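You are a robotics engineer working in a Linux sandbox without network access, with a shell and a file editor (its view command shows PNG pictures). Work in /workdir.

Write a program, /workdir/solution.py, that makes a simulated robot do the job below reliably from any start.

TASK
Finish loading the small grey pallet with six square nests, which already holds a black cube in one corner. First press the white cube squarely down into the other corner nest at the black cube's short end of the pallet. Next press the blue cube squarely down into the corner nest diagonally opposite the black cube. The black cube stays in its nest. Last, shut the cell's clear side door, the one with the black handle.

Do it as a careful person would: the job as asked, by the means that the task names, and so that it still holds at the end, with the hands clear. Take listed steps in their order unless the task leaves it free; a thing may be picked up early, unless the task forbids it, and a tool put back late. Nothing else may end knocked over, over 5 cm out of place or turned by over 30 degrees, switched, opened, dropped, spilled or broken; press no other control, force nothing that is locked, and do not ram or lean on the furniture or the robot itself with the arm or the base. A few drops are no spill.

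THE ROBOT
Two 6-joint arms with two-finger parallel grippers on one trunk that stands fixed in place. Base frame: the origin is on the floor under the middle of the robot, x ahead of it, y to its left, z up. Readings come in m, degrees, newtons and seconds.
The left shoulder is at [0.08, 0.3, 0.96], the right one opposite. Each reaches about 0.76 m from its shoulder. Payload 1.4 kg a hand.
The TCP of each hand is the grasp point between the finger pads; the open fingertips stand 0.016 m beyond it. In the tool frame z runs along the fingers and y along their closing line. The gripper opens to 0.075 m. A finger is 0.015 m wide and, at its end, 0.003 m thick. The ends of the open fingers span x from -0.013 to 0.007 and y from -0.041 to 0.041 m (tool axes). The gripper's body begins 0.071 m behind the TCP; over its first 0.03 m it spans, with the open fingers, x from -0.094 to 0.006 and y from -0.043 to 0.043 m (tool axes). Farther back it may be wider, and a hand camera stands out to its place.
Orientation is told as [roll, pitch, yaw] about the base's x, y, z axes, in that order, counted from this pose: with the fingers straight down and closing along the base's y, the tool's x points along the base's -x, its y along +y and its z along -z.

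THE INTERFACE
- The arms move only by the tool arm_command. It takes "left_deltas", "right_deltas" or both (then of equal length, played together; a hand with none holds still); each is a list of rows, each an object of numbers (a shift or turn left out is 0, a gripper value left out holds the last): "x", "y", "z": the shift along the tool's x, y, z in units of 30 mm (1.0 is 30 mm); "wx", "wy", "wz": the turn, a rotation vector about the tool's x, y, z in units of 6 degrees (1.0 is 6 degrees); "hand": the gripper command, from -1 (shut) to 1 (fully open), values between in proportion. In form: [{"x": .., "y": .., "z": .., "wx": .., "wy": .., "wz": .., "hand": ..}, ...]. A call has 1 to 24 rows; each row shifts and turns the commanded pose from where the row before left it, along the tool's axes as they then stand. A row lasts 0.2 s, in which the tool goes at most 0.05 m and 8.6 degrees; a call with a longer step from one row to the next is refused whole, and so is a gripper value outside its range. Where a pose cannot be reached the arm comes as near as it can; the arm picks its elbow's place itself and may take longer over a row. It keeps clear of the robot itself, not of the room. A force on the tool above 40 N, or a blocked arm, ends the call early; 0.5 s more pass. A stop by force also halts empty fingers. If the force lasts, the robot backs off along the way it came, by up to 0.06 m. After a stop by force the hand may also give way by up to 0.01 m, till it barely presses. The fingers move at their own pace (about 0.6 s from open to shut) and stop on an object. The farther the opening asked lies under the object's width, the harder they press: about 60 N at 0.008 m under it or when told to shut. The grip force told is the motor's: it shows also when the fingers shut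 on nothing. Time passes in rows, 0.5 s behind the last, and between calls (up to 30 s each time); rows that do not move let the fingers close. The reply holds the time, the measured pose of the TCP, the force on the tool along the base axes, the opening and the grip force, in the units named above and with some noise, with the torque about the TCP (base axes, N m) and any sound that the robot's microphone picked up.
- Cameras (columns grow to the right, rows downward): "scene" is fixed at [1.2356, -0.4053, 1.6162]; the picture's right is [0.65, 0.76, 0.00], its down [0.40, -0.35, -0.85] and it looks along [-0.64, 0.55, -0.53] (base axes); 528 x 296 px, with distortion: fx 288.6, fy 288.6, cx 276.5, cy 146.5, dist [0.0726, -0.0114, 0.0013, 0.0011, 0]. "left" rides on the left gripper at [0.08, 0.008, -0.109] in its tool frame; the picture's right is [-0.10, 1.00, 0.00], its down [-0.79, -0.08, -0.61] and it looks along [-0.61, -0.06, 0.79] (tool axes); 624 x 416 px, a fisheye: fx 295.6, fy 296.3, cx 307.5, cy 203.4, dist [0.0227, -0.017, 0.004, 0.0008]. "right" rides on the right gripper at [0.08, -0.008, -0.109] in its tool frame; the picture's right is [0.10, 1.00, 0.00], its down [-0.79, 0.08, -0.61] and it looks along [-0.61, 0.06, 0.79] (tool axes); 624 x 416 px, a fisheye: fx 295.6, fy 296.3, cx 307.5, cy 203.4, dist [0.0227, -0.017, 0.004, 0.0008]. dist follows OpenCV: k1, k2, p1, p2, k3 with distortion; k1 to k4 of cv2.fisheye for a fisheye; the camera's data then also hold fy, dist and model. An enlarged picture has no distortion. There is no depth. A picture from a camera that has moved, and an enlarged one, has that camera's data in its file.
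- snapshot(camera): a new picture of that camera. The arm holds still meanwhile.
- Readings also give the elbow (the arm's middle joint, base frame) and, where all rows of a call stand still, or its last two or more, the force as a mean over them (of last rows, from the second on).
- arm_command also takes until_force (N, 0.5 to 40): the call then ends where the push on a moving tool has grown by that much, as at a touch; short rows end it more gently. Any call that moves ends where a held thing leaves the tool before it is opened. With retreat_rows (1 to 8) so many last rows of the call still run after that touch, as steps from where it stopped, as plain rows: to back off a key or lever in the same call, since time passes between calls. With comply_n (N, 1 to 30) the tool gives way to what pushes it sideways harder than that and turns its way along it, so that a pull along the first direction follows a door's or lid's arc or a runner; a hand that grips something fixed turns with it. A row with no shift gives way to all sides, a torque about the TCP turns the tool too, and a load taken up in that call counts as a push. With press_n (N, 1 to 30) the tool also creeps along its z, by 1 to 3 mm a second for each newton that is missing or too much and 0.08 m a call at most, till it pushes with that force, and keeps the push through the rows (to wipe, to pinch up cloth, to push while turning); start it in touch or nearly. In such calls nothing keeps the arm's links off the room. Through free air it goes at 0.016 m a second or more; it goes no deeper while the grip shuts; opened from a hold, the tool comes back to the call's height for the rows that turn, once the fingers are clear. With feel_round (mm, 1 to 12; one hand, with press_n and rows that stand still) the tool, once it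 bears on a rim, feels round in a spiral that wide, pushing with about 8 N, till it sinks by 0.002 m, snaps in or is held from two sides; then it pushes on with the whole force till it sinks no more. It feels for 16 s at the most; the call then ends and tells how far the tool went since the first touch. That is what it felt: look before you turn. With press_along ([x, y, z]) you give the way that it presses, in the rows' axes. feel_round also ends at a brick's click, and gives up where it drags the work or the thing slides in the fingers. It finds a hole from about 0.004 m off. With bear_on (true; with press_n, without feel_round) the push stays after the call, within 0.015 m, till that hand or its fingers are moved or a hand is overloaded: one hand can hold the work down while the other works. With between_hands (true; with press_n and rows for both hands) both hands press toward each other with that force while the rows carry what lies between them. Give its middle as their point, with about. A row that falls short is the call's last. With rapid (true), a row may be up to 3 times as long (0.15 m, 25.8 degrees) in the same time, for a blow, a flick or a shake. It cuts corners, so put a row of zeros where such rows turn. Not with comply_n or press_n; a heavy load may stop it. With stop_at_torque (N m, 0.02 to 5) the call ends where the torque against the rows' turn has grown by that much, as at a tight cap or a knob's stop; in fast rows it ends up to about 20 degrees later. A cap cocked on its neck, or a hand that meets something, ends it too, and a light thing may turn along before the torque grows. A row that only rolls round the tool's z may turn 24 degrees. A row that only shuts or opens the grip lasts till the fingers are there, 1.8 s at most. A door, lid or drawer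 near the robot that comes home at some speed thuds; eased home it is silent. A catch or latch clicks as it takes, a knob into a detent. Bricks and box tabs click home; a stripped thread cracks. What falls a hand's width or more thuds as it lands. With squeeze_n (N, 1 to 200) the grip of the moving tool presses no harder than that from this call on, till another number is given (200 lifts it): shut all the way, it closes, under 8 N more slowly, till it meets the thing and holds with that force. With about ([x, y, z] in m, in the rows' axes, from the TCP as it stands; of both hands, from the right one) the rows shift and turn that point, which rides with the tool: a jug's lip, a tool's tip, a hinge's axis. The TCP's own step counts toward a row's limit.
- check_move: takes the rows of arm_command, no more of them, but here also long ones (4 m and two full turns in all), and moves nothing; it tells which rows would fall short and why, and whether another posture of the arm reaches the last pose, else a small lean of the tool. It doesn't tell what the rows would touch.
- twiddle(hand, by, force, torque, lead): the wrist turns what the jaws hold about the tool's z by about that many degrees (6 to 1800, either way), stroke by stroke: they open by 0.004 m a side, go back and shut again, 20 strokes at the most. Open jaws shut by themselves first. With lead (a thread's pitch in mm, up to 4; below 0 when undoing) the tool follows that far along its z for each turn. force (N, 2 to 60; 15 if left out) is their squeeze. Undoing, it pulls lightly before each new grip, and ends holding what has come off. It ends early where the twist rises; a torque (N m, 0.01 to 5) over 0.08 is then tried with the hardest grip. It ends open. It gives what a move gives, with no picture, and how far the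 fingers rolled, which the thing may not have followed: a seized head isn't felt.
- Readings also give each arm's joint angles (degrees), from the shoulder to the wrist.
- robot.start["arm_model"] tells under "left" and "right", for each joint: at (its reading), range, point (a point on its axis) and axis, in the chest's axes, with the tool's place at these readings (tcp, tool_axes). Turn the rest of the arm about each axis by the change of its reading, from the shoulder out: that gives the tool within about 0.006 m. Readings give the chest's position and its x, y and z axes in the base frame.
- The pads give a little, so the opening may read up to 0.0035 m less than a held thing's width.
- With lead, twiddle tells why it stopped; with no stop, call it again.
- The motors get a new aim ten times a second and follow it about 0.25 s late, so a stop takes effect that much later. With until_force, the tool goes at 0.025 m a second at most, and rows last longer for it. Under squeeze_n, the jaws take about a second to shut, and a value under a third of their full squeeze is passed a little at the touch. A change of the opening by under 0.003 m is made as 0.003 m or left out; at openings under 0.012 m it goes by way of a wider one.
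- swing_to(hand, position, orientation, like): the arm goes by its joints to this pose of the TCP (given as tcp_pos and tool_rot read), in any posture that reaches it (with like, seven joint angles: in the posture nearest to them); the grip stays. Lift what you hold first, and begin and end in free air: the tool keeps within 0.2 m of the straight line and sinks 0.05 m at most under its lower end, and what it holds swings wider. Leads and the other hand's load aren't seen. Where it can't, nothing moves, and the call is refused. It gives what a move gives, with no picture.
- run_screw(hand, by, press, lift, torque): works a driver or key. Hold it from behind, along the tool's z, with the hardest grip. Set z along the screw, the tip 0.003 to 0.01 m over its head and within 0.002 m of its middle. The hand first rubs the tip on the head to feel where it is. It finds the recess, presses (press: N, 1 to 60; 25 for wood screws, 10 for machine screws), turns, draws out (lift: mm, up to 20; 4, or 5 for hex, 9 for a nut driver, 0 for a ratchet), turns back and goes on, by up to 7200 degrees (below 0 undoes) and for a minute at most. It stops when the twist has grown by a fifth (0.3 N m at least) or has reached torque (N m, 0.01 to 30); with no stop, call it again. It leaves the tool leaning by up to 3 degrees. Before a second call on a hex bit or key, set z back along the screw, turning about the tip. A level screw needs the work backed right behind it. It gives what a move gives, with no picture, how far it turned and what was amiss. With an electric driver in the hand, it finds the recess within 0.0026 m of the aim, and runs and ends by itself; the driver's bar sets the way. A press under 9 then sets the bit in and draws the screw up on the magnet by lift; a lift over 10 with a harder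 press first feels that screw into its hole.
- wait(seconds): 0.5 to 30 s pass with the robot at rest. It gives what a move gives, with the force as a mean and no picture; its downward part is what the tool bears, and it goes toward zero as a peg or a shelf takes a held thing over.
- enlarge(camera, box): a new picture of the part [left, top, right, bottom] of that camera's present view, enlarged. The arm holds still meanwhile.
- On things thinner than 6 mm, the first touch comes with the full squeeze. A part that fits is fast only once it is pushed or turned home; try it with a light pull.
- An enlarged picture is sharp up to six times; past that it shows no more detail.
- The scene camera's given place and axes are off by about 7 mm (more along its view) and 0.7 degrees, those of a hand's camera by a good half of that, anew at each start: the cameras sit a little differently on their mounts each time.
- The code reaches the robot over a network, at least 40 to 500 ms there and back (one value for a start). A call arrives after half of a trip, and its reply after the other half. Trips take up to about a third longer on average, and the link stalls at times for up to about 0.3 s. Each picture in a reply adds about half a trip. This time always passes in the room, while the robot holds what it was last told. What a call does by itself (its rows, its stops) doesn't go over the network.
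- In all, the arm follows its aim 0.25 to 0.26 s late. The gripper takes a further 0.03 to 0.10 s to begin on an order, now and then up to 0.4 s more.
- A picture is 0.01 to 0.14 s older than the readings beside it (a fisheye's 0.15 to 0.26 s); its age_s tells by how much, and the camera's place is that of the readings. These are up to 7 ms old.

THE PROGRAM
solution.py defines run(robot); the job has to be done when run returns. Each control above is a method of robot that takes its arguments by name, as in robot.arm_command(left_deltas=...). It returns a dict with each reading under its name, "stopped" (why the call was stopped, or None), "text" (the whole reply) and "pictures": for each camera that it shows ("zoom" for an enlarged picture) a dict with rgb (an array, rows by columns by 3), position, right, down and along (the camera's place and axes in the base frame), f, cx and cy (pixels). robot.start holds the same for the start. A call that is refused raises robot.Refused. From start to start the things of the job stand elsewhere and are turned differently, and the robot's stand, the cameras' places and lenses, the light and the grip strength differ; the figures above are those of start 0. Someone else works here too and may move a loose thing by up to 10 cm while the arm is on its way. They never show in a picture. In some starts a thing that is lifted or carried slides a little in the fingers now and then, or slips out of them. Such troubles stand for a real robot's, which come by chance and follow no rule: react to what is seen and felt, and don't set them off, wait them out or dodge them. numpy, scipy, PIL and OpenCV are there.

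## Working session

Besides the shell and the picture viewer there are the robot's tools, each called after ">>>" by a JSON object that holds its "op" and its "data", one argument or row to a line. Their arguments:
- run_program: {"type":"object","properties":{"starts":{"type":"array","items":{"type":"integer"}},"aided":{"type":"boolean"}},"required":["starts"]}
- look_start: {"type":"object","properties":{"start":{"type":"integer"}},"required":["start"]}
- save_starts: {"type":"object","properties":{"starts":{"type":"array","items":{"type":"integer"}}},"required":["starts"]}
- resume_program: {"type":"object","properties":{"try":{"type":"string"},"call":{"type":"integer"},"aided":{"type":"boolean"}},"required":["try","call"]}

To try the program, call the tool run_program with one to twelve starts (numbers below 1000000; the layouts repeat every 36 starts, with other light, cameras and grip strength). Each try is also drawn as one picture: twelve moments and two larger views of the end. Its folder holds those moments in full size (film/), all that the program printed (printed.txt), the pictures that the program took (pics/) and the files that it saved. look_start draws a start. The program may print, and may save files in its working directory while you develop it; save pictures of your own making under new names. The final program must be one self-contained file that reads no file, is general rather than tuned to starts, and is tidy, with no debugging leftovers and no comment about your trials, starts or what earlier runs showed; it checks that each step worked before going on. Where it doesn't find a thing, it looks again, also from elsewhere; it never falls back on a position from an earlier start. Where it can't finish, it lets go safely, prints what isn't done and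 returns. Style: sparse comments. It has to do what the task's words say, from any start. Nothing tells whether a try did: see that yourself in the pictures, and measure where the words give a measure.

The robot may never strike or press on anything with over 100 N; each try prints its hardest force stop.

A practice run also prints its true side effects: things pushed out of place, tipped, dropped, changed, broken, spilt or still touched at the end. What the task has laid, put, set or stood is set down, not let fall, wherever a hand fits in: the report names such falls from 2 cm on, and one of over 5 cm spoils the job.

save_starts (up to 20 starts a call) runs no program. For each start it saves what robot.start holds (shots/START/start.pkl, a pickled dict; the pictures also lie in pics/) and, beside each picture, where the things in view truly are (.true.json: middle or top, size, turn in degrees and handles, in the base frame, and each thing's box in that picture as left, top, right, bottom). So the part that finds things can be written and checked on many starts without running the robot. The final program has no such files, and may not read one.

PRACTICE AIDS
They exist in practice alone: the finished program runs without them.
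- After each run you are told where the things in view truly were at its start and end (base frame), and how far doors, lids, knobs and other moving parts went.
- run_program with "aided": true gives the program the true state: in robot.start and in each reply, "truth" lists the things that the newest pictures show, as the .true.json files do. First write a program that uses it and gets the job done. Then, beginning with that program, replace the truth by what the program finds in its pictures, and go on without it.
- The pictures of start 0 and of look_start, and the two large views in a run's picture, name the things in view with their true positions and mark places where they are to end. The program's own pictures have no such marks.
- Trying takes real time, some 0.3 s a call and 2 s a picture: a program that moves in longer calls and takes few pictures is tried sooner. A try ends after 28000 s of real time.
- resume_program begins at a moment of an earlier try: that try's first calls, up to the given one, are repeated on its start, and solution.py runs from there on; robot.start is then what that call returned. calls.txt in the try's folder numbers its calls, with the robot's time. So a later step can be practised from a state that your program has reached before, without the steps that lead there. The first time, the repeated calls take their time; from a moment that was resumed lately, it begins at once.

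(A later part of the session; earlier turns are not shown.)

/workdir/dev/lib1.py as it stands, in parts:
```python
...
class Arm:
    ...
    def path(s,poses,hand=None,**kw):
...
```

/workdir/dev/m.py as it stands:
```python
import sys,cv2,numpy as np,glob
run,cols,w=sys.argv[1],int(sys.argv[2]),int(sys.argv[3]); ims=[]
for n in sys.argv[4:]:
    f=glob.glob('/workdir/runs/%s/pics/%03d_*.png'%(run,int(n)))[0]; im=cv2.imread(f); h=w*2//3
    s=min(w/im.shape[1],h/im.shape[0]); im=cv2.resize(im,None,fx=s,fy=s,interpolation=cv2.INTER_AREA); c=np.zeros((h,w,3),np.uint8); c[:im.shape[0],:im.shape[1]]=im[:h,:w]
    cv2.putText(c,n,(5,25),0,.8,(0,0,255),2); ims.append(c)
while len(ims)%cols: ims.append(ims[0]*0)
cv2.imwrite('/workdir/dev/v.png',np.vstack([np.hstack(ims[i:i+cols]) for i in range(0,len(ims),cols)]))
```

View /workdir/runs/045_start125999/film.png

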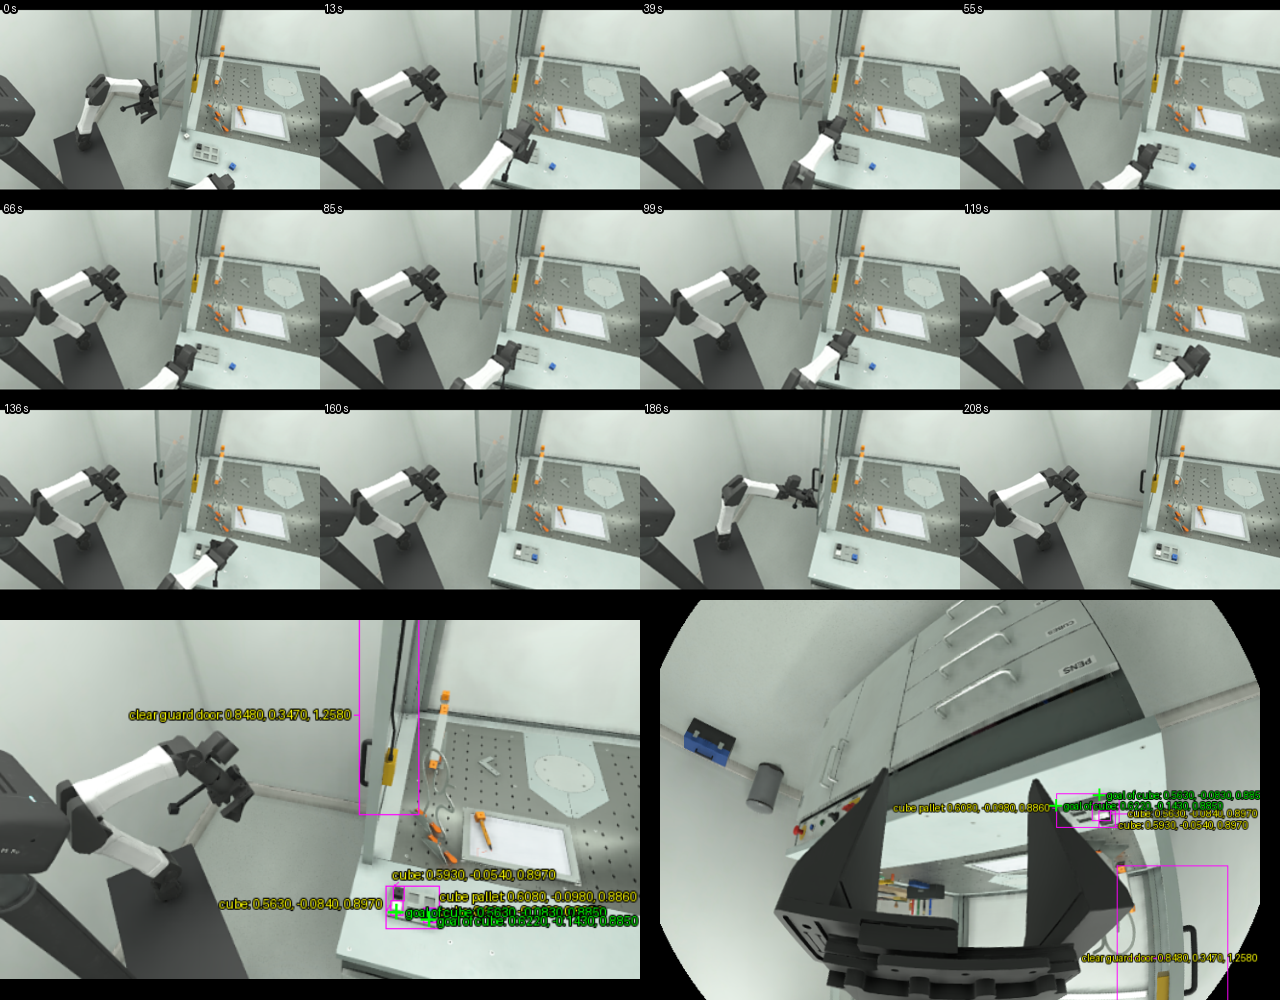

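>>> {"op": "run_program", "data": {
  "starts": [63988,140461,220094,297706,375383,468045,551944,619309,700111,787364,860728,961630],
  "aided": false
}}

```text
start 63988: the program ran to its end; ended at 302 s after 147 calls; force stops 0; side effects: none; picture: runs/046_start63988/film.png
truly, at the start (base frame, m): cube middle [0.573, 0.192, 0.892], turned 172.0 degrees; pallet front left nest top [0.557, 0.064, 0.885], turned -45.0 degrees; cube middle [0.689, -0.089, 0.892], turned -81.0 degrees; pallet front right nest top [0.617, 0.004, 0.885], turned -45.0 degrees; clear guard door middle [0.797, 0.552, 1.258], turned to 12.0 degrees (shut 0.0, open 95.0); cube middle [0.587, 0.093, 0.897], turned -45.0 degrees; cube pallet middle [0.602, 0.049, 0.886], turned -45.0 degrees; pen middle [0.569, 0.068, 0.615], turned -49.0 degrees; wavy contour stand middle [0.794, 0.152, 1.019], turned -90.0 degrees; wavy rear clamp lever middle [0.795, 0.181, 0.894], turned to -0.0 degrees (shut 0.0, open 90.0); spiral contour stand middle [0.829, 0.258, 1.029], turned -90.0 degrees; spiral rear clamp lever middle [0.831, 0.287, 0.894], turned to -0.0 degrees (shut 0.0, open 90.0); wavy front clamp lever middle [0.795, 0.11, 0.894], turned to -0.0 degrees (shut 0.0, open 90.0); spiral front clamp lever middle [0.831, 0.216, 0.894], turned to -0.0 degrees (shut 0.0, open 90.0); pen middle [0.616, 0.021, 0.615], turned -46.0 degrees
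truly, at the end (base frame, m): cube middle [0.56, 0.066, 0.897], turned 135.0 degrees; pallet front left nest top [0.559, 0.065, 0.885], turned -45.0 degrees; cube middle [0.62, 0.006, 0.897], turned -45.0 degrees; pallet front right nest top [0.619, 0.006, 0.885], turned -45.0 degrees; clear guard door middle [0.848, 0.489, 1.258], turned to -0.0 degrees (shut 0.0, open 95.0); cube middle [0.589, 0.095, 0.897], turned -45.0 degrees
truly, parts that move: clear guard door turns from 0 (shut) to 95 (open) degrees: 12 at the start, -0 to 12 on the way, -0 at the end; wavy rear clamp lever turns from 0 (shut) to 90 (open) degrees: -0 at the start, -0 to -0 on the way, -0 at the end; spiral rear clamp lever turns from 0 (shut) to 90 (open) degrees: -0 at the start, -0 to -0 on the way, -0 at the end; wavy front clamp lever turns from 0 (shut) to 90 (open) degrees: -0 at the start, -0 to -0 on the way, -0 at the end; spiral front clamp lever turns from 0 (shut) to 90 (open) degrees: -0 at the start, -0 to -0 on the way, -0 at the end; pen drawer slides from 0 (shut) to 400 (open) mm: 0 at the start, 0 to 0 on the way, 0 at the end; cube drawer slides from 0 (shut) to 400 (open) mm: 0 at the start, 0 to 0 on the way, 0 at the end; magazine front clamp lever turns from 0 (shut) to 90 (open) degrees: -0 at the start, -0 to -0 on the way, -0 at the end
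Setback: the white cube sits askew in the fingers
Done.

start 140461: the program ran to its end; ended at 291 s after 127 calls; force stops 0; side effects: none; picture: runs/046_start140461/film.png
truly, at the start (base frame, m): cube middle [0.602, -0.013, 0.892], turned 42.0 degrees; pallet front left nest top [0.676, -0.085, 0.885], turned -45.0 degrees; cube middle [0.765, -0.27, 0.892], turned 95.0 degrees; pallet front right nest top [0.735, -0.144, 0.885], turned -45.0 degrees; clear guard door middle [0.868, 0.41, 1.258], turned to 12.0 degrees (shut 0.0, open 95.0); cube pallet middle [0.721, -0.1, 0.886], turned -45.0 degrees; cube middle [0.706, -0.055, 0.897], turned -45.0 degrees
truly, at the end (base frame, m): cube middle [0.662, -0.075, 0.897], turned 25.0 degrees; pallet front left nest top [0.662, -0.075, 0.885], turned -63.0 degrees; cube middle [0.702, -0.15, 0.897], turned 117.0 degrees; pallet front right nest top [0.701, -0.149, 0.885], turned -63.0 degrees; clear guard door middle [0.919, 0.347, 1.258], turned to -0.0 degrees (shut 0.0, open 95.0)
truly, parts that move: clear guard door turns from 0 (shut) to 95 (open) degrees: 12 at the start, -0 to 12 on the way, -0 at the end; wavy front clamp lever turns from 0 (shut) to 90 (open) degrees: -0 at the start, -0 to -0 on the way, -0 at the end; wavy rear clamp lever turns from 0 (shut) to 90 (open) degrees: -0 at the start, -0 to -0 on the way, -0 at the end; spiral front clamp lever turns from 0 (shut) to 90 (open) degrees: -0 at the start, -0 to -0 on the way, -0 at the end; spiral rear clamp lever turns from 0 (shut) to 90 (open) degrees: -0 at the start, -0 to -0 on the way, -0 at the end; pen drawer slides from 0 (shut) to 400 (open) mm: 0 at the start, 0 to 0 on the way, 0 at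 the end; cube drawer slides from 0 (shut) to 400 (open) mm: 0 at the start, 0 to 0 on the way, 0 at the end
Done.

start 220094: the program ran to its end; ended at 202 s after 101 calls; force stops 0; side effects: none; picture: runs/046_start220094/film.png
truly, at the start (base frame, m): cube middle [0.66, -0.109, 0.892], turned 62.0 degrees; pallet front left nest top [0.684, -0.218, 0.885], turned -45.0 degrees; cube middle [0.755, -0.349, 0.892], turned -178.0 degrees; pallet front right nest top [0.744, -0.277, 0.885], turned -45.0 degrees; clear guard door middle [0.868, 0.269, 1.258], turned to 12.0 degrees (shut 0.0, open 95.0); cube middle [0.714, -0.188, 0.897], turned -45.0 degrees; cube pallet middle [0.729, -0.233, 0.886], turned -45.0 degrees; pen drawer middle [0.769, -0.318, 0.64], slid to 0.0 (shut 0.0, open 0.4)
truly, at the end (base frame, m): cube middle [0.674, -0.204, 0.897], turned 25.0 degrees; pallet front left nest top [0.673, -0.204, 0.885], turned -63.0 degrees; cube middle [0.713, -0.28, 0.897], turned -153.0 degrees; pallet front right nest top [0.711, -0.279, 0.885], turned -63.0 degrees; clear guard door middle [0.919, 0.206, 1.258], turned to -0.0 degrees (shut 0.0, open 95.0)
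truly, parts that move: clear guard door turns from 0 (shut) to 95 (open) degrees: 12 at the start, -0 to 12 on the way, -0 at the end; pen drawer slides from 0 (shut) to 400 (open) mm: 0 at the start, 0 to 0 on the way, 0 at the end; wavy front clamp lever turns from 0 (shut) to 90 (open) degrees: -0 at the start, -0 to -0 on the way, -0 at the end; wavy rear clamp lever turns from 0 (shut) to 90 (open) degrees: -0 at the start, -0 to -0 on the way, -0 at the end; spiral front clamp lever turns from 0 (shut) to 90 (open) degrees: -0 at the start, -0 to -0 on the way, -0 at the end; spiral rear clamp lever turns from 0 (shut) to 90 (open) degrees: -0 at the start, -0 to -0 on the way, -0 at the end; cube drawer slides from 0 (shut) to 400 (open) mm: 0 at the start, 0 to 0 on the way, 0 at the end
Done.

start 297706: the program ran to its end; ended at 225 s after 104 calls; force stops 0; side effects: none; picture: runs/046_start297706/film.png
truly, at the start (base frame, m): cube middle [0.542, 0.098, 0.892], turned -128.0 degrees; pallet front left nest top [0.616, -0.004, 0.885], turned -45.0 degrees; cube middle [0.74, -0.197, 0.892], turned -18.0 degrees; pallet front right nest top [0.675, -0.063, 0.885], turned -45.0 degrees; clear guard door middle [0.797, 0.481, 1.258], turned to 12.0 degrees (shut 0.0, open 95.0); cube pallet middle [0.66, -0.018, 0.886], turned -45.0 degrees; cube middle [0.646, 0.026, 0.897], turned -45.0 degrees; pen middle [0.569, -0.003, 0.615], turned -49.0 degrees; pen drawer middle [0.698, -0.106, 0.64], slid to 0.0 (shut 0.0, open 0.4)
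truly, at the end (base frame, m): cube middle [0.609, 0.001, 0.897], turned -145.0 degrees; pallet front left nest top [0.609, 0.001, 0.885], turned -53.0 degrees; cube middle [0.661, -0.066, 0.897], turned 37.0 degrees; pallet front right nest top [0.66, -0.066, 0.885], turned -53.0 degrees; clear guard door middle [0.848, 0.418, 1.258], turned to -0.0 degrees (shut 0.0, open 95.0)
truly, parts that move: clear guard door turns from 0 (shut) to 95 (open) degrees: 12 at the start, -0 to 12 on the way, -0 at the end; pen drawer slides from 0 (shut) to 400 (open) mm: 0 at the start, 0 to 0 on the way, 0 at the end; wavy front clamp lever turns from 0 (shut) to 90 (open) degrees: -0 at the start, -0 to -0 on the way, -0 at the end; wavy rear clamp lever turns from 0 (shut) to 90 (open) degrees: -0 at the start, -0 to -0 on the way, -0 at the end; spiral front clamp lever turns from 0 (shut) to 90 (open) degrees: -0 at the start, -0 to -0 on the way, -0 at the end; spiral rear clamp lever turns from 0 (shut) to 90 (open) degrees: -0 at the start, -0 to -0 on the way, -0 at the end
Done.

start 375383: the program ran to its end; ended at 249 s after 108 calls; force stops 0; side effects: none; picture: runs/046_start375383/film.png
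truly, at the start (base frame, m): cube middle [0.556, 0.04, 0.892], turned -96.0 degrees; pallet front left nest top [0.605, -0.086, 0.885], turned -45.0 degrees; cube middle [0.719, -0.261, 0.892], turned -35.0 degrees; pallet front right nest top [0.664, -0.145, 0.885], turned -45.0 degrees; clear guard door middle [0.797, 0.41, 1.258], turned to 12.0 degrees (shut 0.0, open 95.0); cube pallet middle [0.649, -0.1, 0.886], turned -45.0 degrees; cube middle [0.634, -0.056, 0.897], turned -45.0 degrees; pen middle [0.569, -0.074, 0.615], turned -49.0 degrees; pen drawer middle [0.698, -0.177, 0.64], slid to 0.0 (shut 0.0, open 0.4); sticky notes middle [0.735, -0.24, 0.614], turned -40.0 degrees
truly, at the end (base frame, m): cube middle [0.608, -0.084, 0.897], turned -44.0 degrees; pallet front left nest top [0.607, -0.085, 0.885], turned -45.0 degrees; cube middle [0.668, -0.144, 0.897], turned 45.0 degrees; pallet front right nest top [0.666, -0.144, 0.885], turned -45.0 degrees; clear guard door middle [0.848, 0.347, 1.258], turned to -0.0 degrees (shut 0.0, open 95.0)
truly, parts that move: clear guard door turns from 0 (shut) to 95 (open) degrees: 12 at the start, -0 to 12 on the way, -0 at the end; pen drawer slides from 0 (shut) to 400 (open) mm: 0 at the start, 0 to 0 on the way, 0 at the end; wavy front clamp lever turns from 0 (shut) to 90 (open) degrees: -0 at the start, -0 to -0 on the way, -0 at the end; wavy rear clamp lever turns from 0 (shut) to 90 (open) degrees: -0 at the start, -0 to -0 on the way, -0 at the end; spiral front clamp lever turns from 0 (shut) to 90 (open) degrees: -0 at the start, -0 to -0 on the way, -0 at the end; cube drawer slides from 0 (shut) to 400 (open) mm: 0 at the start, 0 to 0 on the way, 0 at the end
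Done.

start 468045: the program ran to its end; ended at 261 s after 114 calls; force stops 0; side effects: none; picture: runs/046_start468045/film.png
truly, at the start (base frame, m): cube middle [0.628, -0.028, 0.892], turned -2.0 degrees; pallet front left nest top [0.646, -0.115, 0.885], turned -45.0 degrees; cube middle [0.75, -0.313, 0.892], turned -33.0 degrees; pallet front right nest top [0.706, -0.174, 0.885], turned -45.0 degrees; clear guard door middle [0.833, 0.375, 1.258], turned to 12.0 degrees (shut 0.0, open 95.0); cube pallet middle [0.691, -0.129, 0.886], turned -45.0 degrees; cube middle [0.676, -0.085, 0.897], turned -45.0 degrees; pen drawer middle [0.733, -0.212, 0.64], slid to 0.0 (shut 0.0, open 0.4)
truly, at the end (base frame, m): cube middle [0.643, -0.1, 0.897], turned 26.0 degrees; pallet front left nest top [0.643, -0.101, 0.885], turned -61.0 degrees; cube middle [0.683, -0.173, 0.897], turned 29.0 degrees; pallet front right nest top [0.683, -0.174, 0.885], turned -61.0 degrees; clear guard door middle [0.883, 0.312, 1.258], turned to -0.0 degrees (shut 0.0, open 95.0)
truly, parts that move: clear guard door turns from 0 (shut) to 95 (open) degrees: 12 at the start, -0 to 12 on the way, -0 at the end; pen drawer slides from 0 (shut) to 400 (open) mm: 0 at the start, 0 to 0 on the way, 0 at the end; wavy front clamp lever turns from 0 (shut) to 90 (open) degrees: -0 at the start, -0 to -0 on the way, -0 at the end; wavy rear clamp lever turns from 0 (shut) to 90 (open) degrees: -0 at the start, -0 to -0 on the way, -0 at the end; spiral front clamp lever turns from 0 (shut) to 90 (open) degrees: -0 at the start, -0 to -0 on the way, -0 at the end; spiral rear clamp lever turns from 0 (shut) to 90 (open) degrees: -0 at the start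, -0 to -0 on the way, -0 at the end; main switch turns from 0 (shut) to 90 (open) degrees: 90 at the start, 90 to 90 on the way, 90 at the end; cube drawer slides from 0 (shut) to 400 (open) mm: 0 at the start, 0 to 0 on the way, 0 at the end
Done.

start 551944: the program ran to its end; ended at 226 s after 99 calls; force stops 0; side effects: none; picture: runs/046_start551944/film.png
truly, at the start (base frame, m): cube middle [0.612, 0.051, 0.892], turned 98.0 degrees; pallet front left nest top [0.557, -0.078, 0.885], turned -45.0 degrees; cube middle [0.66, -0.192, 0.892], turned 150.0 degrees; pallet front right nest top [0.617, -0.137, 0.885], turned -45.0 degrees; clear guard door middle [0.797, 0.41, 1.258], turned to 12.0 degrees (shut 0.0, open 95.0); cube pallet middle [0.602, -0.093, 0.886], turned -45.0 degrees; cube middle [0.587, -0.048, 0.897], turned -45.0 degrees; pen middle [0.569, -0.074, 0.615], turned -49.0 degrees; pen drawer middle [0.698, -0.177, 0.64], slid to 0.0 (shut 0.0, open 0.4); sticky notes middle [0.735, -0.24, 0.614], turned -40.0 degrees
truly, at the end (base frame, m): cube middle [0.558, -0.077, 0.897], turned 135.0 degrees; pallet front left nest top [0.558, -0.077, 0.885], turned -45.0 degrees; cube middle [0.618, -0.137, 0.897], turned -135.0 degrees; pallet front right nest top [0.617, -0.137, 0.885], turned -45.0 degrees; clear guard door middle [0.848, 0.347, 1.258], turned to -0.0 degrees (shut 0.0, open 95.0); cube pallet middle [0.602, -0.092, 0.886], turned -45.0 degrees; cube middle [0.588, -0.048, 0.897], turned -45.0 degrees
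truly, parts that move: clear guard door turns from 0 (shut) to 95 (open) degrees: 12 at the start, -0 to 12 on the way, -0 at the end; pen drawer slides from 0 (shut) to 400 (open) mm: 0 at the start, 0 to 0 on the way, 0 at the end; wavy front clamp lever turns from 0 (shut) to 90 (open) degrees: -0 at the start, -0 to -0 on the way, -0 at the end; wavy rear clamp lever turns from 0 (shut) to 90 (open) degrees: -0 at the start, -0 to -0 on the way, -0 at the end; spiral front clamp lever turns from 0 (shut) to 90 (open) degrees: -0 at the start, -0 to -0 on the way, -0 at the end; spiral rear clamp lever turns from 0 (shut) to 90 (open) degrees: -0 at the start, -0 to -0 on the way, -0 at the end; cube drawer slides from 0 (shut) to 400 (open) mm: 0 at the start, 0 to 0 on the way, 0 at the end
Done.

start 619309: the program ran to its end; ended at 204 s after 104 calls; force stops 0; side effects: none; picture: runs/046_start619309/film.png
truly, at the start (base frame, m): cube middle [0.635, -0.115, 0.892], turned -8.0 degrees; pallet front left nest top [0.637, -0.228, 0.885], turned -45.0 degrees; cube middle [0.736, -0.347, 0.892], turned 132.0 degrees; pallet front right nest top [0.697, -0.288, 0.885], turned -45.0 degrees; clear guard door middle [0.868, 0.269, 1.258], turned to 12.0 degrees (shut 0.0, open 95.0); cube middle [0.667, -0.199, 0.897], turned -45.0 degrees; cube pallet middle [0.682, -0.243, 0.886], turned -45.0 degrees; pen drawer middle [0.769, -0.318, 0.64], slid to 0.0 (shut 0.0, open 0.4)
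truly, at the end (base frame, m): cube middle [0.625, -0.215, 0.897], turned 25.0 degrees; pallet front left nest top [0.624, -0.215, 0.885], turned -62.0 degrees; cube middle [0.664, -0.29, 0.897], turned 118.0 degrees; pallet front right nest top [0.663, -0.29, 0.885], turned -62.0 degrees; clear guard door middle [0.919, 0.206, 1.258], turned to -0.0 degrees (shut 0.0, open 95.0); cube pallet middle [0.662, -0.243, 0.886], turned -62.0 degrees; cube middle [0.661, -0.196, 0.897], turned -62.0 degrees
truly, parts that move: clear guard door turns from 0 (shut) to 95 (open) degrees: 12 at the start, -0 to 12 on the way, -0 at the end; pen drawer slides from 0 (shut) to 400 (open) mm: 0 at the start, 0 to 0 on the way, 0 at the end; wavy front clamp lever turns from 0 (shut) to 90 (open) degrees: -0 at the start, -0 to -0 on the way, -0 at the end; wavy rear clamp lever turns from 0 (shut) to 90 (open) degrees: -0 at the start, -0 to -0 on the way, -0 at the end; spiral front clamp lever turns from 0 (shut) to 90 (open) degrees: -0 at the start, -0 to -0 on the way, -0 at the end; spiral rear clamp lever turns from 0 (shut) to 90 (open) degrees: -0 at the start, -0 to -0 on the way, -0 at the end; cube drawer slides from 0 (shut) to 400 (open) mm: 0 at the start, 0 to 0 on the way, 0 at the end
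Done.

start 700111: the program ran to its end; ended at 207 s after 97 calls; force stops 0; side effects: none; picture: runs/046_start700111/film.png
truly, at the start (base frame, m): cube middle [0.631, 0.042, 0.892], turned -153.0 degrees; pallet front left nest top [0.643, -0.093, 0.885], turned -45.0 degrees; cube middle [0.735, -0.198, 0.892], turned -124.0 degrees; pallet front right nest top [0.702, -0.152, 0.885], turned -45.0 degrees; clear guard door middle [0.868, 0.41, 1.258], turned to 12.0 degrees (shut 0.0, open 95.0); cube pallet middle [0.687, -0.107, 0.886], turned -45.0 degrees; cube middle [0.672, -0.063, 0.897], turned -45.0 degrees
truly, at the end (base frame, m): cube middle [0.638, -0.077, 0.897], turned -154.0 degrees; pallet front left nest top [0.638, -0.078, 0.885], turned -62.0 degrees; cube middle [0.678, -0.152, 0.897], turned -152.0 degrees; pallet front right nest top [0.677, -0.152, 0.885], turned -62.0 degrees; clear guard door middle [0.919, 0.347, 1.258], turned to -0.0 degrees (shut 0.0, open 95.0)
truly, parts that move: clear guard door turns from 0 (shut) to 95 (open) degrees: 12 at the start, -0 to 12 on the way, -0 at the end; wavy front clamp lever turns from 0 (shut) to 90 (open) degrees: -0 at the start, -0 to -0 on the way, -0 at the end; wavy rear clamp lever turns from 0 (shut) to 90 (open) degrees: -0 at the start, -0 to -0 on the way, -0 at the end; spiral front clamp lever turns from 0 (shut) to 90 (open) degrees: -0 at the start, -0 to -0 on the way, -0 at the end; pen drawer slides from 0 (shut) to 400 (open) mm: 0 at the start, 0 to 0 on the way, 0 at the end; cube drawer slides from 0 (shut) to 400 (open) mm: 0 at the start, 0 to 0 on the way, 0 at the end
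Done.

start 787364: the program ran to its end; ended at 275 s after 117 calls; force stops 0; side effects: none; picture: runs/046_start787364/film.png
truly, at the start (base frame, m): cube middle [0.658, 0.073, 0.892], turned 152.0 degrees; pallet front left nest top [0.608, -0.058, 0.885], turned -45.0 degrees; cube middle [0.75, -0.249, 0.892], turned 103.0 degrees; pallet front right nest top [0.668, -0.117, 0.885], turned -45.0 degrees; clear guard door middle [0.833, 0.446, 1.258], turned to 12.0 degrees (shut 0.0, open 95.0); cube pallet middle [0.653, -0.073, 0.886], turned -45.0 degrees; cube middle [0.638, -0.028, 0.897], turned -45.0 degrees; pen middle [0.605, -0.039, 0.615], turned -49.0 degrees; pen drawer middle [0.733, -0.141, 0.64], slid to 0.0 (shut 0.0, open 0.4)
truly, at the end (base frame, m): cube middle [0.611, -0.057, 0.897], turned 136.0 degrees; pallet front left nest top [0.61, -0.057, 0.885], turned -45.0 degrees; cube middle [0.671, -0.117, 0.897], turned 134.0 degrees; pallet front right nest top [0.669, -0.116, 0.885], turned -45.0 degrees; clear guard door middle [0.883, 0.383, 1.258], turned to -0.0 degrees (shut 0.0, open 95.0)
truly, parts that move: clear guard door turns from 0 (shut) to 95 (open) degrees: 12 at the start, -0 to 12 on the way, -0 at the end; pen drawer slides from 0 (shut) to 400 (open) mm: 0 at the start, 0 to 0 on the way, 0 at the end; wavy front clamp lever turns from 0 (shut) to 90 (open) degrees: -0 at the start, -0 to -0 on the way, -0 at the end; wavy rear clamp lever turns from 0 (shut) to 90 (open) degrees: -0 at the start, -0 to -0 on the way, -0 at the end; spiral front clamp lever turns from 0 (shut) to 90 (open) degrees: -0 at the start, -0 to -0 on the way, -0 at the end; spiral rear clamp lever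 turns from 0 (shut) to 90 (open) degrees: -0 at the start, -0 to -0 on the way, -0 at the end; cube drawer slides from 0 (shut) to 400 (open) mm: 0 at the start, 0 to 0 on the way, 0 at the end; main switch turns from 0 (shut) to 90 (open) degrees: 90 at the start, 90 to 90 on the way, 90 at the end
Done.

start 860728: the program ran to its end; ended at 211 s after 109 calls; force stops 0; side effects: none; picture: runs/046_start860728/film.png
truly, at the start (base frame, m): cube middle [0.553, -0.027, 0.892], turned -67.0 degrees; pallet front left nest top [0.604, -0.086, 0.885], turned -45.0 degrees; cube middle [0.697, -0.271, 0.892], turned -174.0 degrees; pallet front right nest top [0.663, -0.146, 0.885], turned -45.0 degrees; clear guard door middle [0.797, 0.41, 1.258], turned to 12.0 degrees (shut 0.0, open 95.0); cube pallet middle [0.648, -0.101, 0.886], turned -45.0 degrees; cube middle [0.634, -0.057, 0.897], turned -45.0 degrees; pen middle [0.569, -0.074, 0.615], turned -49.0 degrees; pen drawer middle [0.698, -0.177, 0.64], slid to 0.0 (shut 0.0, open 0.4)
truly, at the end (base frame, m): cube middle [0.607, -0.086, 0.897], turned -45.0 degrees; pallet front left nest top [0.605, -0.086, 0.885], turned -44.0 degrees; cube middle [0.665, -0.144, 0.897], turned -135.0 degrees; pallet front right nest top [0.666, -0.144, 0.885], turned -44.0 degrees; clear guard door middle [0.848, 0.347, 1.258], turned to -0.0 degrees (shut 0.0, open 95.0)
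truly, parts that move: clear guard door turns from 0 (shut) to 95 (open) degrees: 12 at the start, -0 to 12 on the way, -0 at the end; pen drawer slides from 0 (shut) to 400 (open) mm: 0 at the start, 0 to 0 on the way, 0 at the end; wavy front clamp lever turns from 0 (shut) to 90 (open) degrees: -0 at the start, -0 to -0 on the way, -0 at the end; wavy rear clamp lever turns from 0 (shut) to 90 (open) degrees: -0 at the start, -0 to -0 on the way, -0 at the end; spiral front clamp lever turns from 0 (shut) to 90 (open) degrees: -0 at the start, -0 to -0 on the way, -0 at the end; spiral rear clamp lever turns from 0 (shut) to 90 (open) degrees: -0 at the start, -0 to -0 on the way, -0 at the end
Done.

start 961630: the program ran to its end; ended at 277 s after 115 calls; force stops 0; side effects: none; picture: runs/046_start961630/film.png
truly, at the start (base frame, m): cube middle [0.607, 0.102, 0.892], turned -59.0 degrees; pallet front left nest top [0.557, -0.007, 0.885], turned -45.0 degrees; cube middle [0.732, -0.185, 0.892], turned -167.0 degrees; pallet front right nest top [0.617, -0.066, 0.885], turned -45.0 degrees; clear guard door middle [0.797, 0.481, 1.258], turned to 12.0 degrees (shut 0.0, open 95.0); cube pallet middle [0.602, -0.022, 0.886], turned -45.0 degrees; cube middle [0.587, 0.023, 0.897], turned -45.0 degrees; pen middle [0.569, -0.003, 0.615], turned -49.0 degrees; pen drawer middle [0.698, -0.106, 0.64], slid to 0.0 (shut 0.0, open 0.4)
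truly, at the end (base frame, m): cube middle [0.559, -0.007, 0.897], turned -45.0 degrees; pallet front left nest top [0.557, -0.007, 0.885], turned -45.0 degrees; cube middle [0.617, -0.065, 0.897], turned -134.0 degrees; pallet front right nest top [0.617, -0.066, 0.885], turned -45.0 degrees; clear guard door middle [0.848, 0.418, 1.258], turned to -0.0 degrees (shut 0.0, open 95.0)
truly, parts that move: clear guard door turns from 0 (shut) to 95 (open) degrees: 12 at the start, -0 to 12 on the way, -0 at the end; pen drawer slides from 0 (shut) to 400 (open) mm: 0 at the start, 0 to 0 on the way, 0 at the end; wavy front clamp lever turns from 0 (shut) to 90 (open) degrees: -0 at the start, -0 to -0 on the way, -0 at the end; spiral front clamp lever turns from 0 (shut) to 90 (open) degrees: -0 at the start, -0 to -0 on the way, -0 at the end; wavy rear clamp lever turns from 0 (shut) to 90 (open) degrees: -0 at the start, -0 to -0 on the way, -0 at the end; cube drawer slides from 0 (shut) to 400 (open) mm: 0 at the start, 0 to 0 on the way, 0 at the end; main switch turns from 0 (shut) to 90 (open) degrees: 90 at the start, 90 to 90 on the way, 90 at the end
Done.
```

```bash
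cd /workdir && ls runs/046_start63988/film runs/046_start63988/pics | grep -v json | tr '\n' ' '; python3 - <<'E'
import glob,cv2,numpy as np,os
ims=[]
for d in sorted(glob.glob('/workdir/runs/046_start*')):
    f=sorted(glob.glob(d+'/pics/*_zoom.png'))[-1]
    n=int(os.path.basename(f)[:3])
    rs=[x for x in sorted(glob.glob(d+'/pics/*_right.png'))]
    im=cv2.imread(rs[-1]); im=cv2.resize(im,(480,320),interpolation=cv2.INTER_AREA)
    cv2.putText(im,d.split('start')[1]+' '+os.path.basename(rs[-1])[:3],(5,310),0,.7,(0,0,255),2); ims.append(im)
cv2.imwrite('/workdir/dev/ends046.png',np.vstack([np.hstack(ims[i:i+4]) for i in range(0,12,4)]))
ims=[]
for d in sorted(glob.glob('/workdir/runs/046_start*')):
    fs=sorted(glob.glob(d+'/film/*.png'))
    im=cv2.imread(d+'/film.png')[400:590,960:1280]
    im=cv2.resize(im,(480,285),interpolation=cv2.INTER_CUBIC)
    cv2.putText(im,d.split('start')[1],(5,275),0,.7,(0,0,255),2); ims.append(im)
cv2.imwrite('/workdir/dev/ends046b.png',np.vstack([np.hstack(ims[i:i+4]) for i in range(0,12,4)]))
E
```

```text
runs/046_start63988/film: 00_0s.png 01_12s.png 02_58s.png 03_74s.png 04_94s.png 05_118s.png 06_133s.png 07_158s.png 08_189s.png 09_227s.png 10_271s.png 11_302s.png  runs/046_start63988/pics: 000_left.png 000_right.png 000_scene.png 004_scene.png 005_zoom.png 008_right.png 012_left.png 016_left.png 019_left.png 020_zoom.png 022_left.png 027_left.png 028_scene.png 029_zoom.png 031_left.png 042_right.png 046_right.png 049_right.png 050_zoom.png 052_right.png 055_right.png 057_right.png 062_right.png 068_right.png 070_right.png 071_zoom.png 074_right.png 076_right.png 078_right.png 079_zoom.png 082_right.png 083_zoom.png 085_right.png 088_right.png 090_right.png 098_right.png 099_zoom.png 103_right.png 105_right.png 106_zoom.png 108_right.png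 111_right.png 116_right.png 119_right.png 122_right.png 123_zoom.png 125_right.png 127_right.png 129_right.png 130_zoom.png 133_right.png 134_zoom.png 136_right.png 138_right.png 140_right.png 148_right.png 149_zoom.png 153_right.png 157_left.png 174_left.png 
```

View /workdir/dev/ends046b.png

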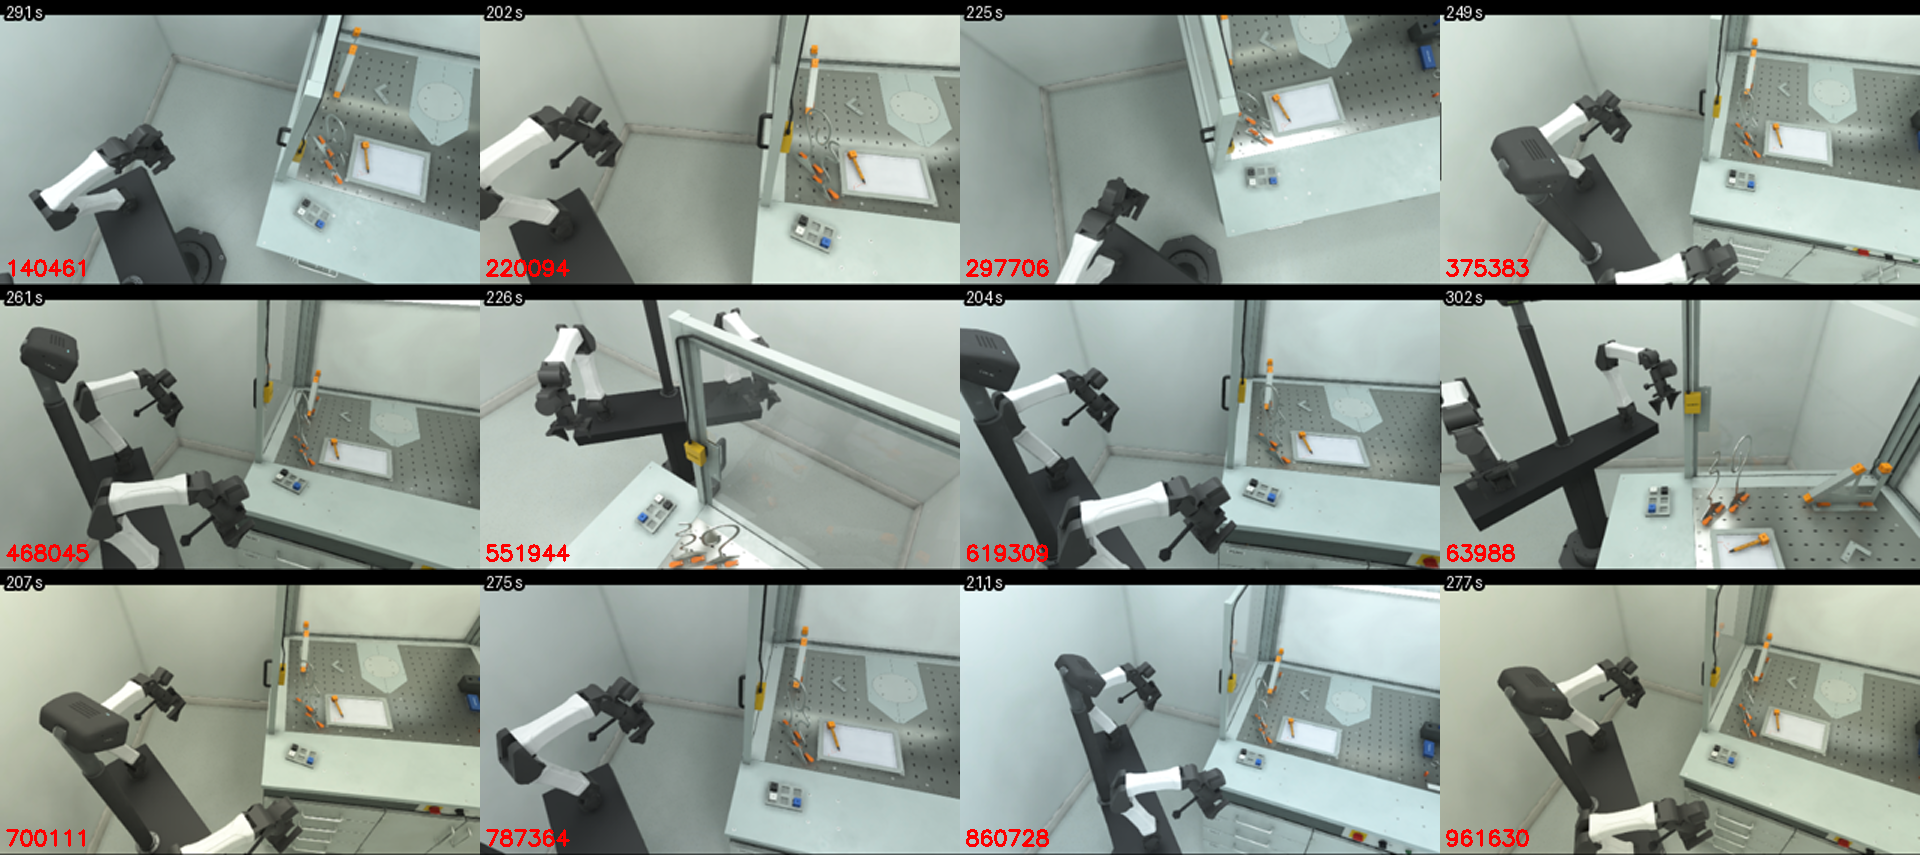

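```bash
cd /workdir && python3 dev/m.py 046_start63988 4 400 42 46 49 50 52 55 57 62 68 70 71 76 && cmp solution.py runs/046_start63988/solution.py && echo same && grep -n "open(\|truth\|np.load\|imwrite\|pickle" solution.py
```

```text
same
```

View /workdir/dev/v.png

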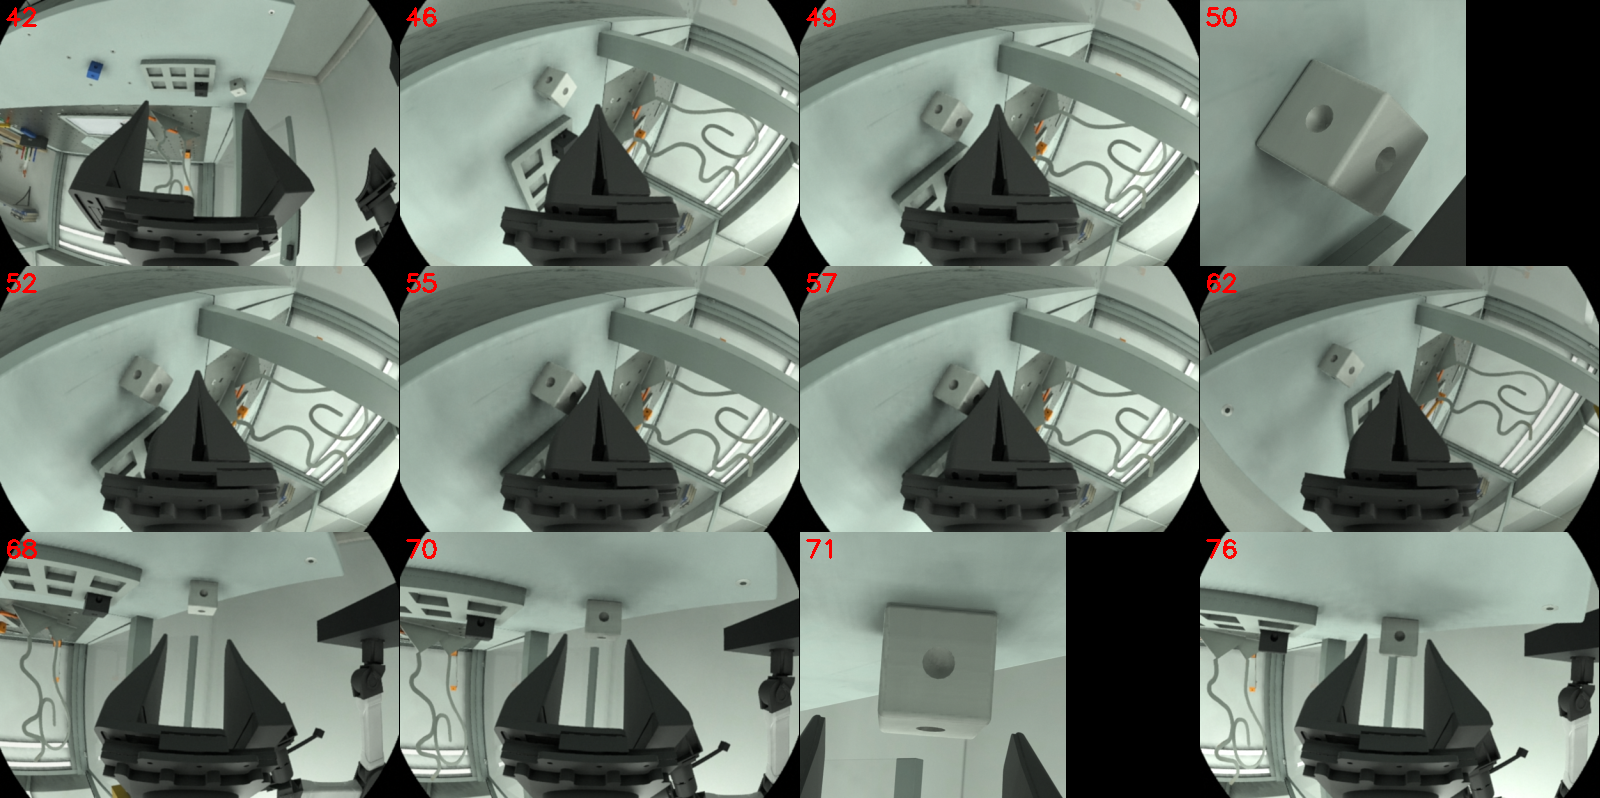

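```bash
cd /workdir && python3 dev/m.py 046_start63988 4 400 12 16 19 20 22 27 29 31
```

```text
(no output)
```

View /workdir/dev/v.png

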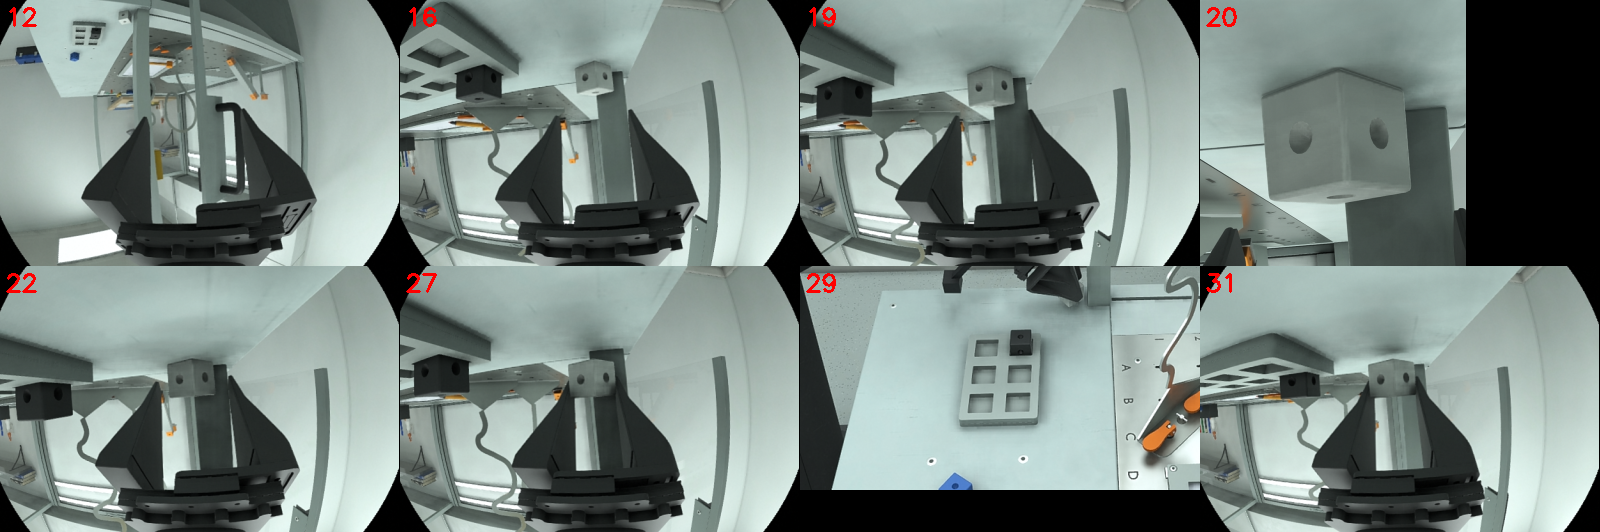

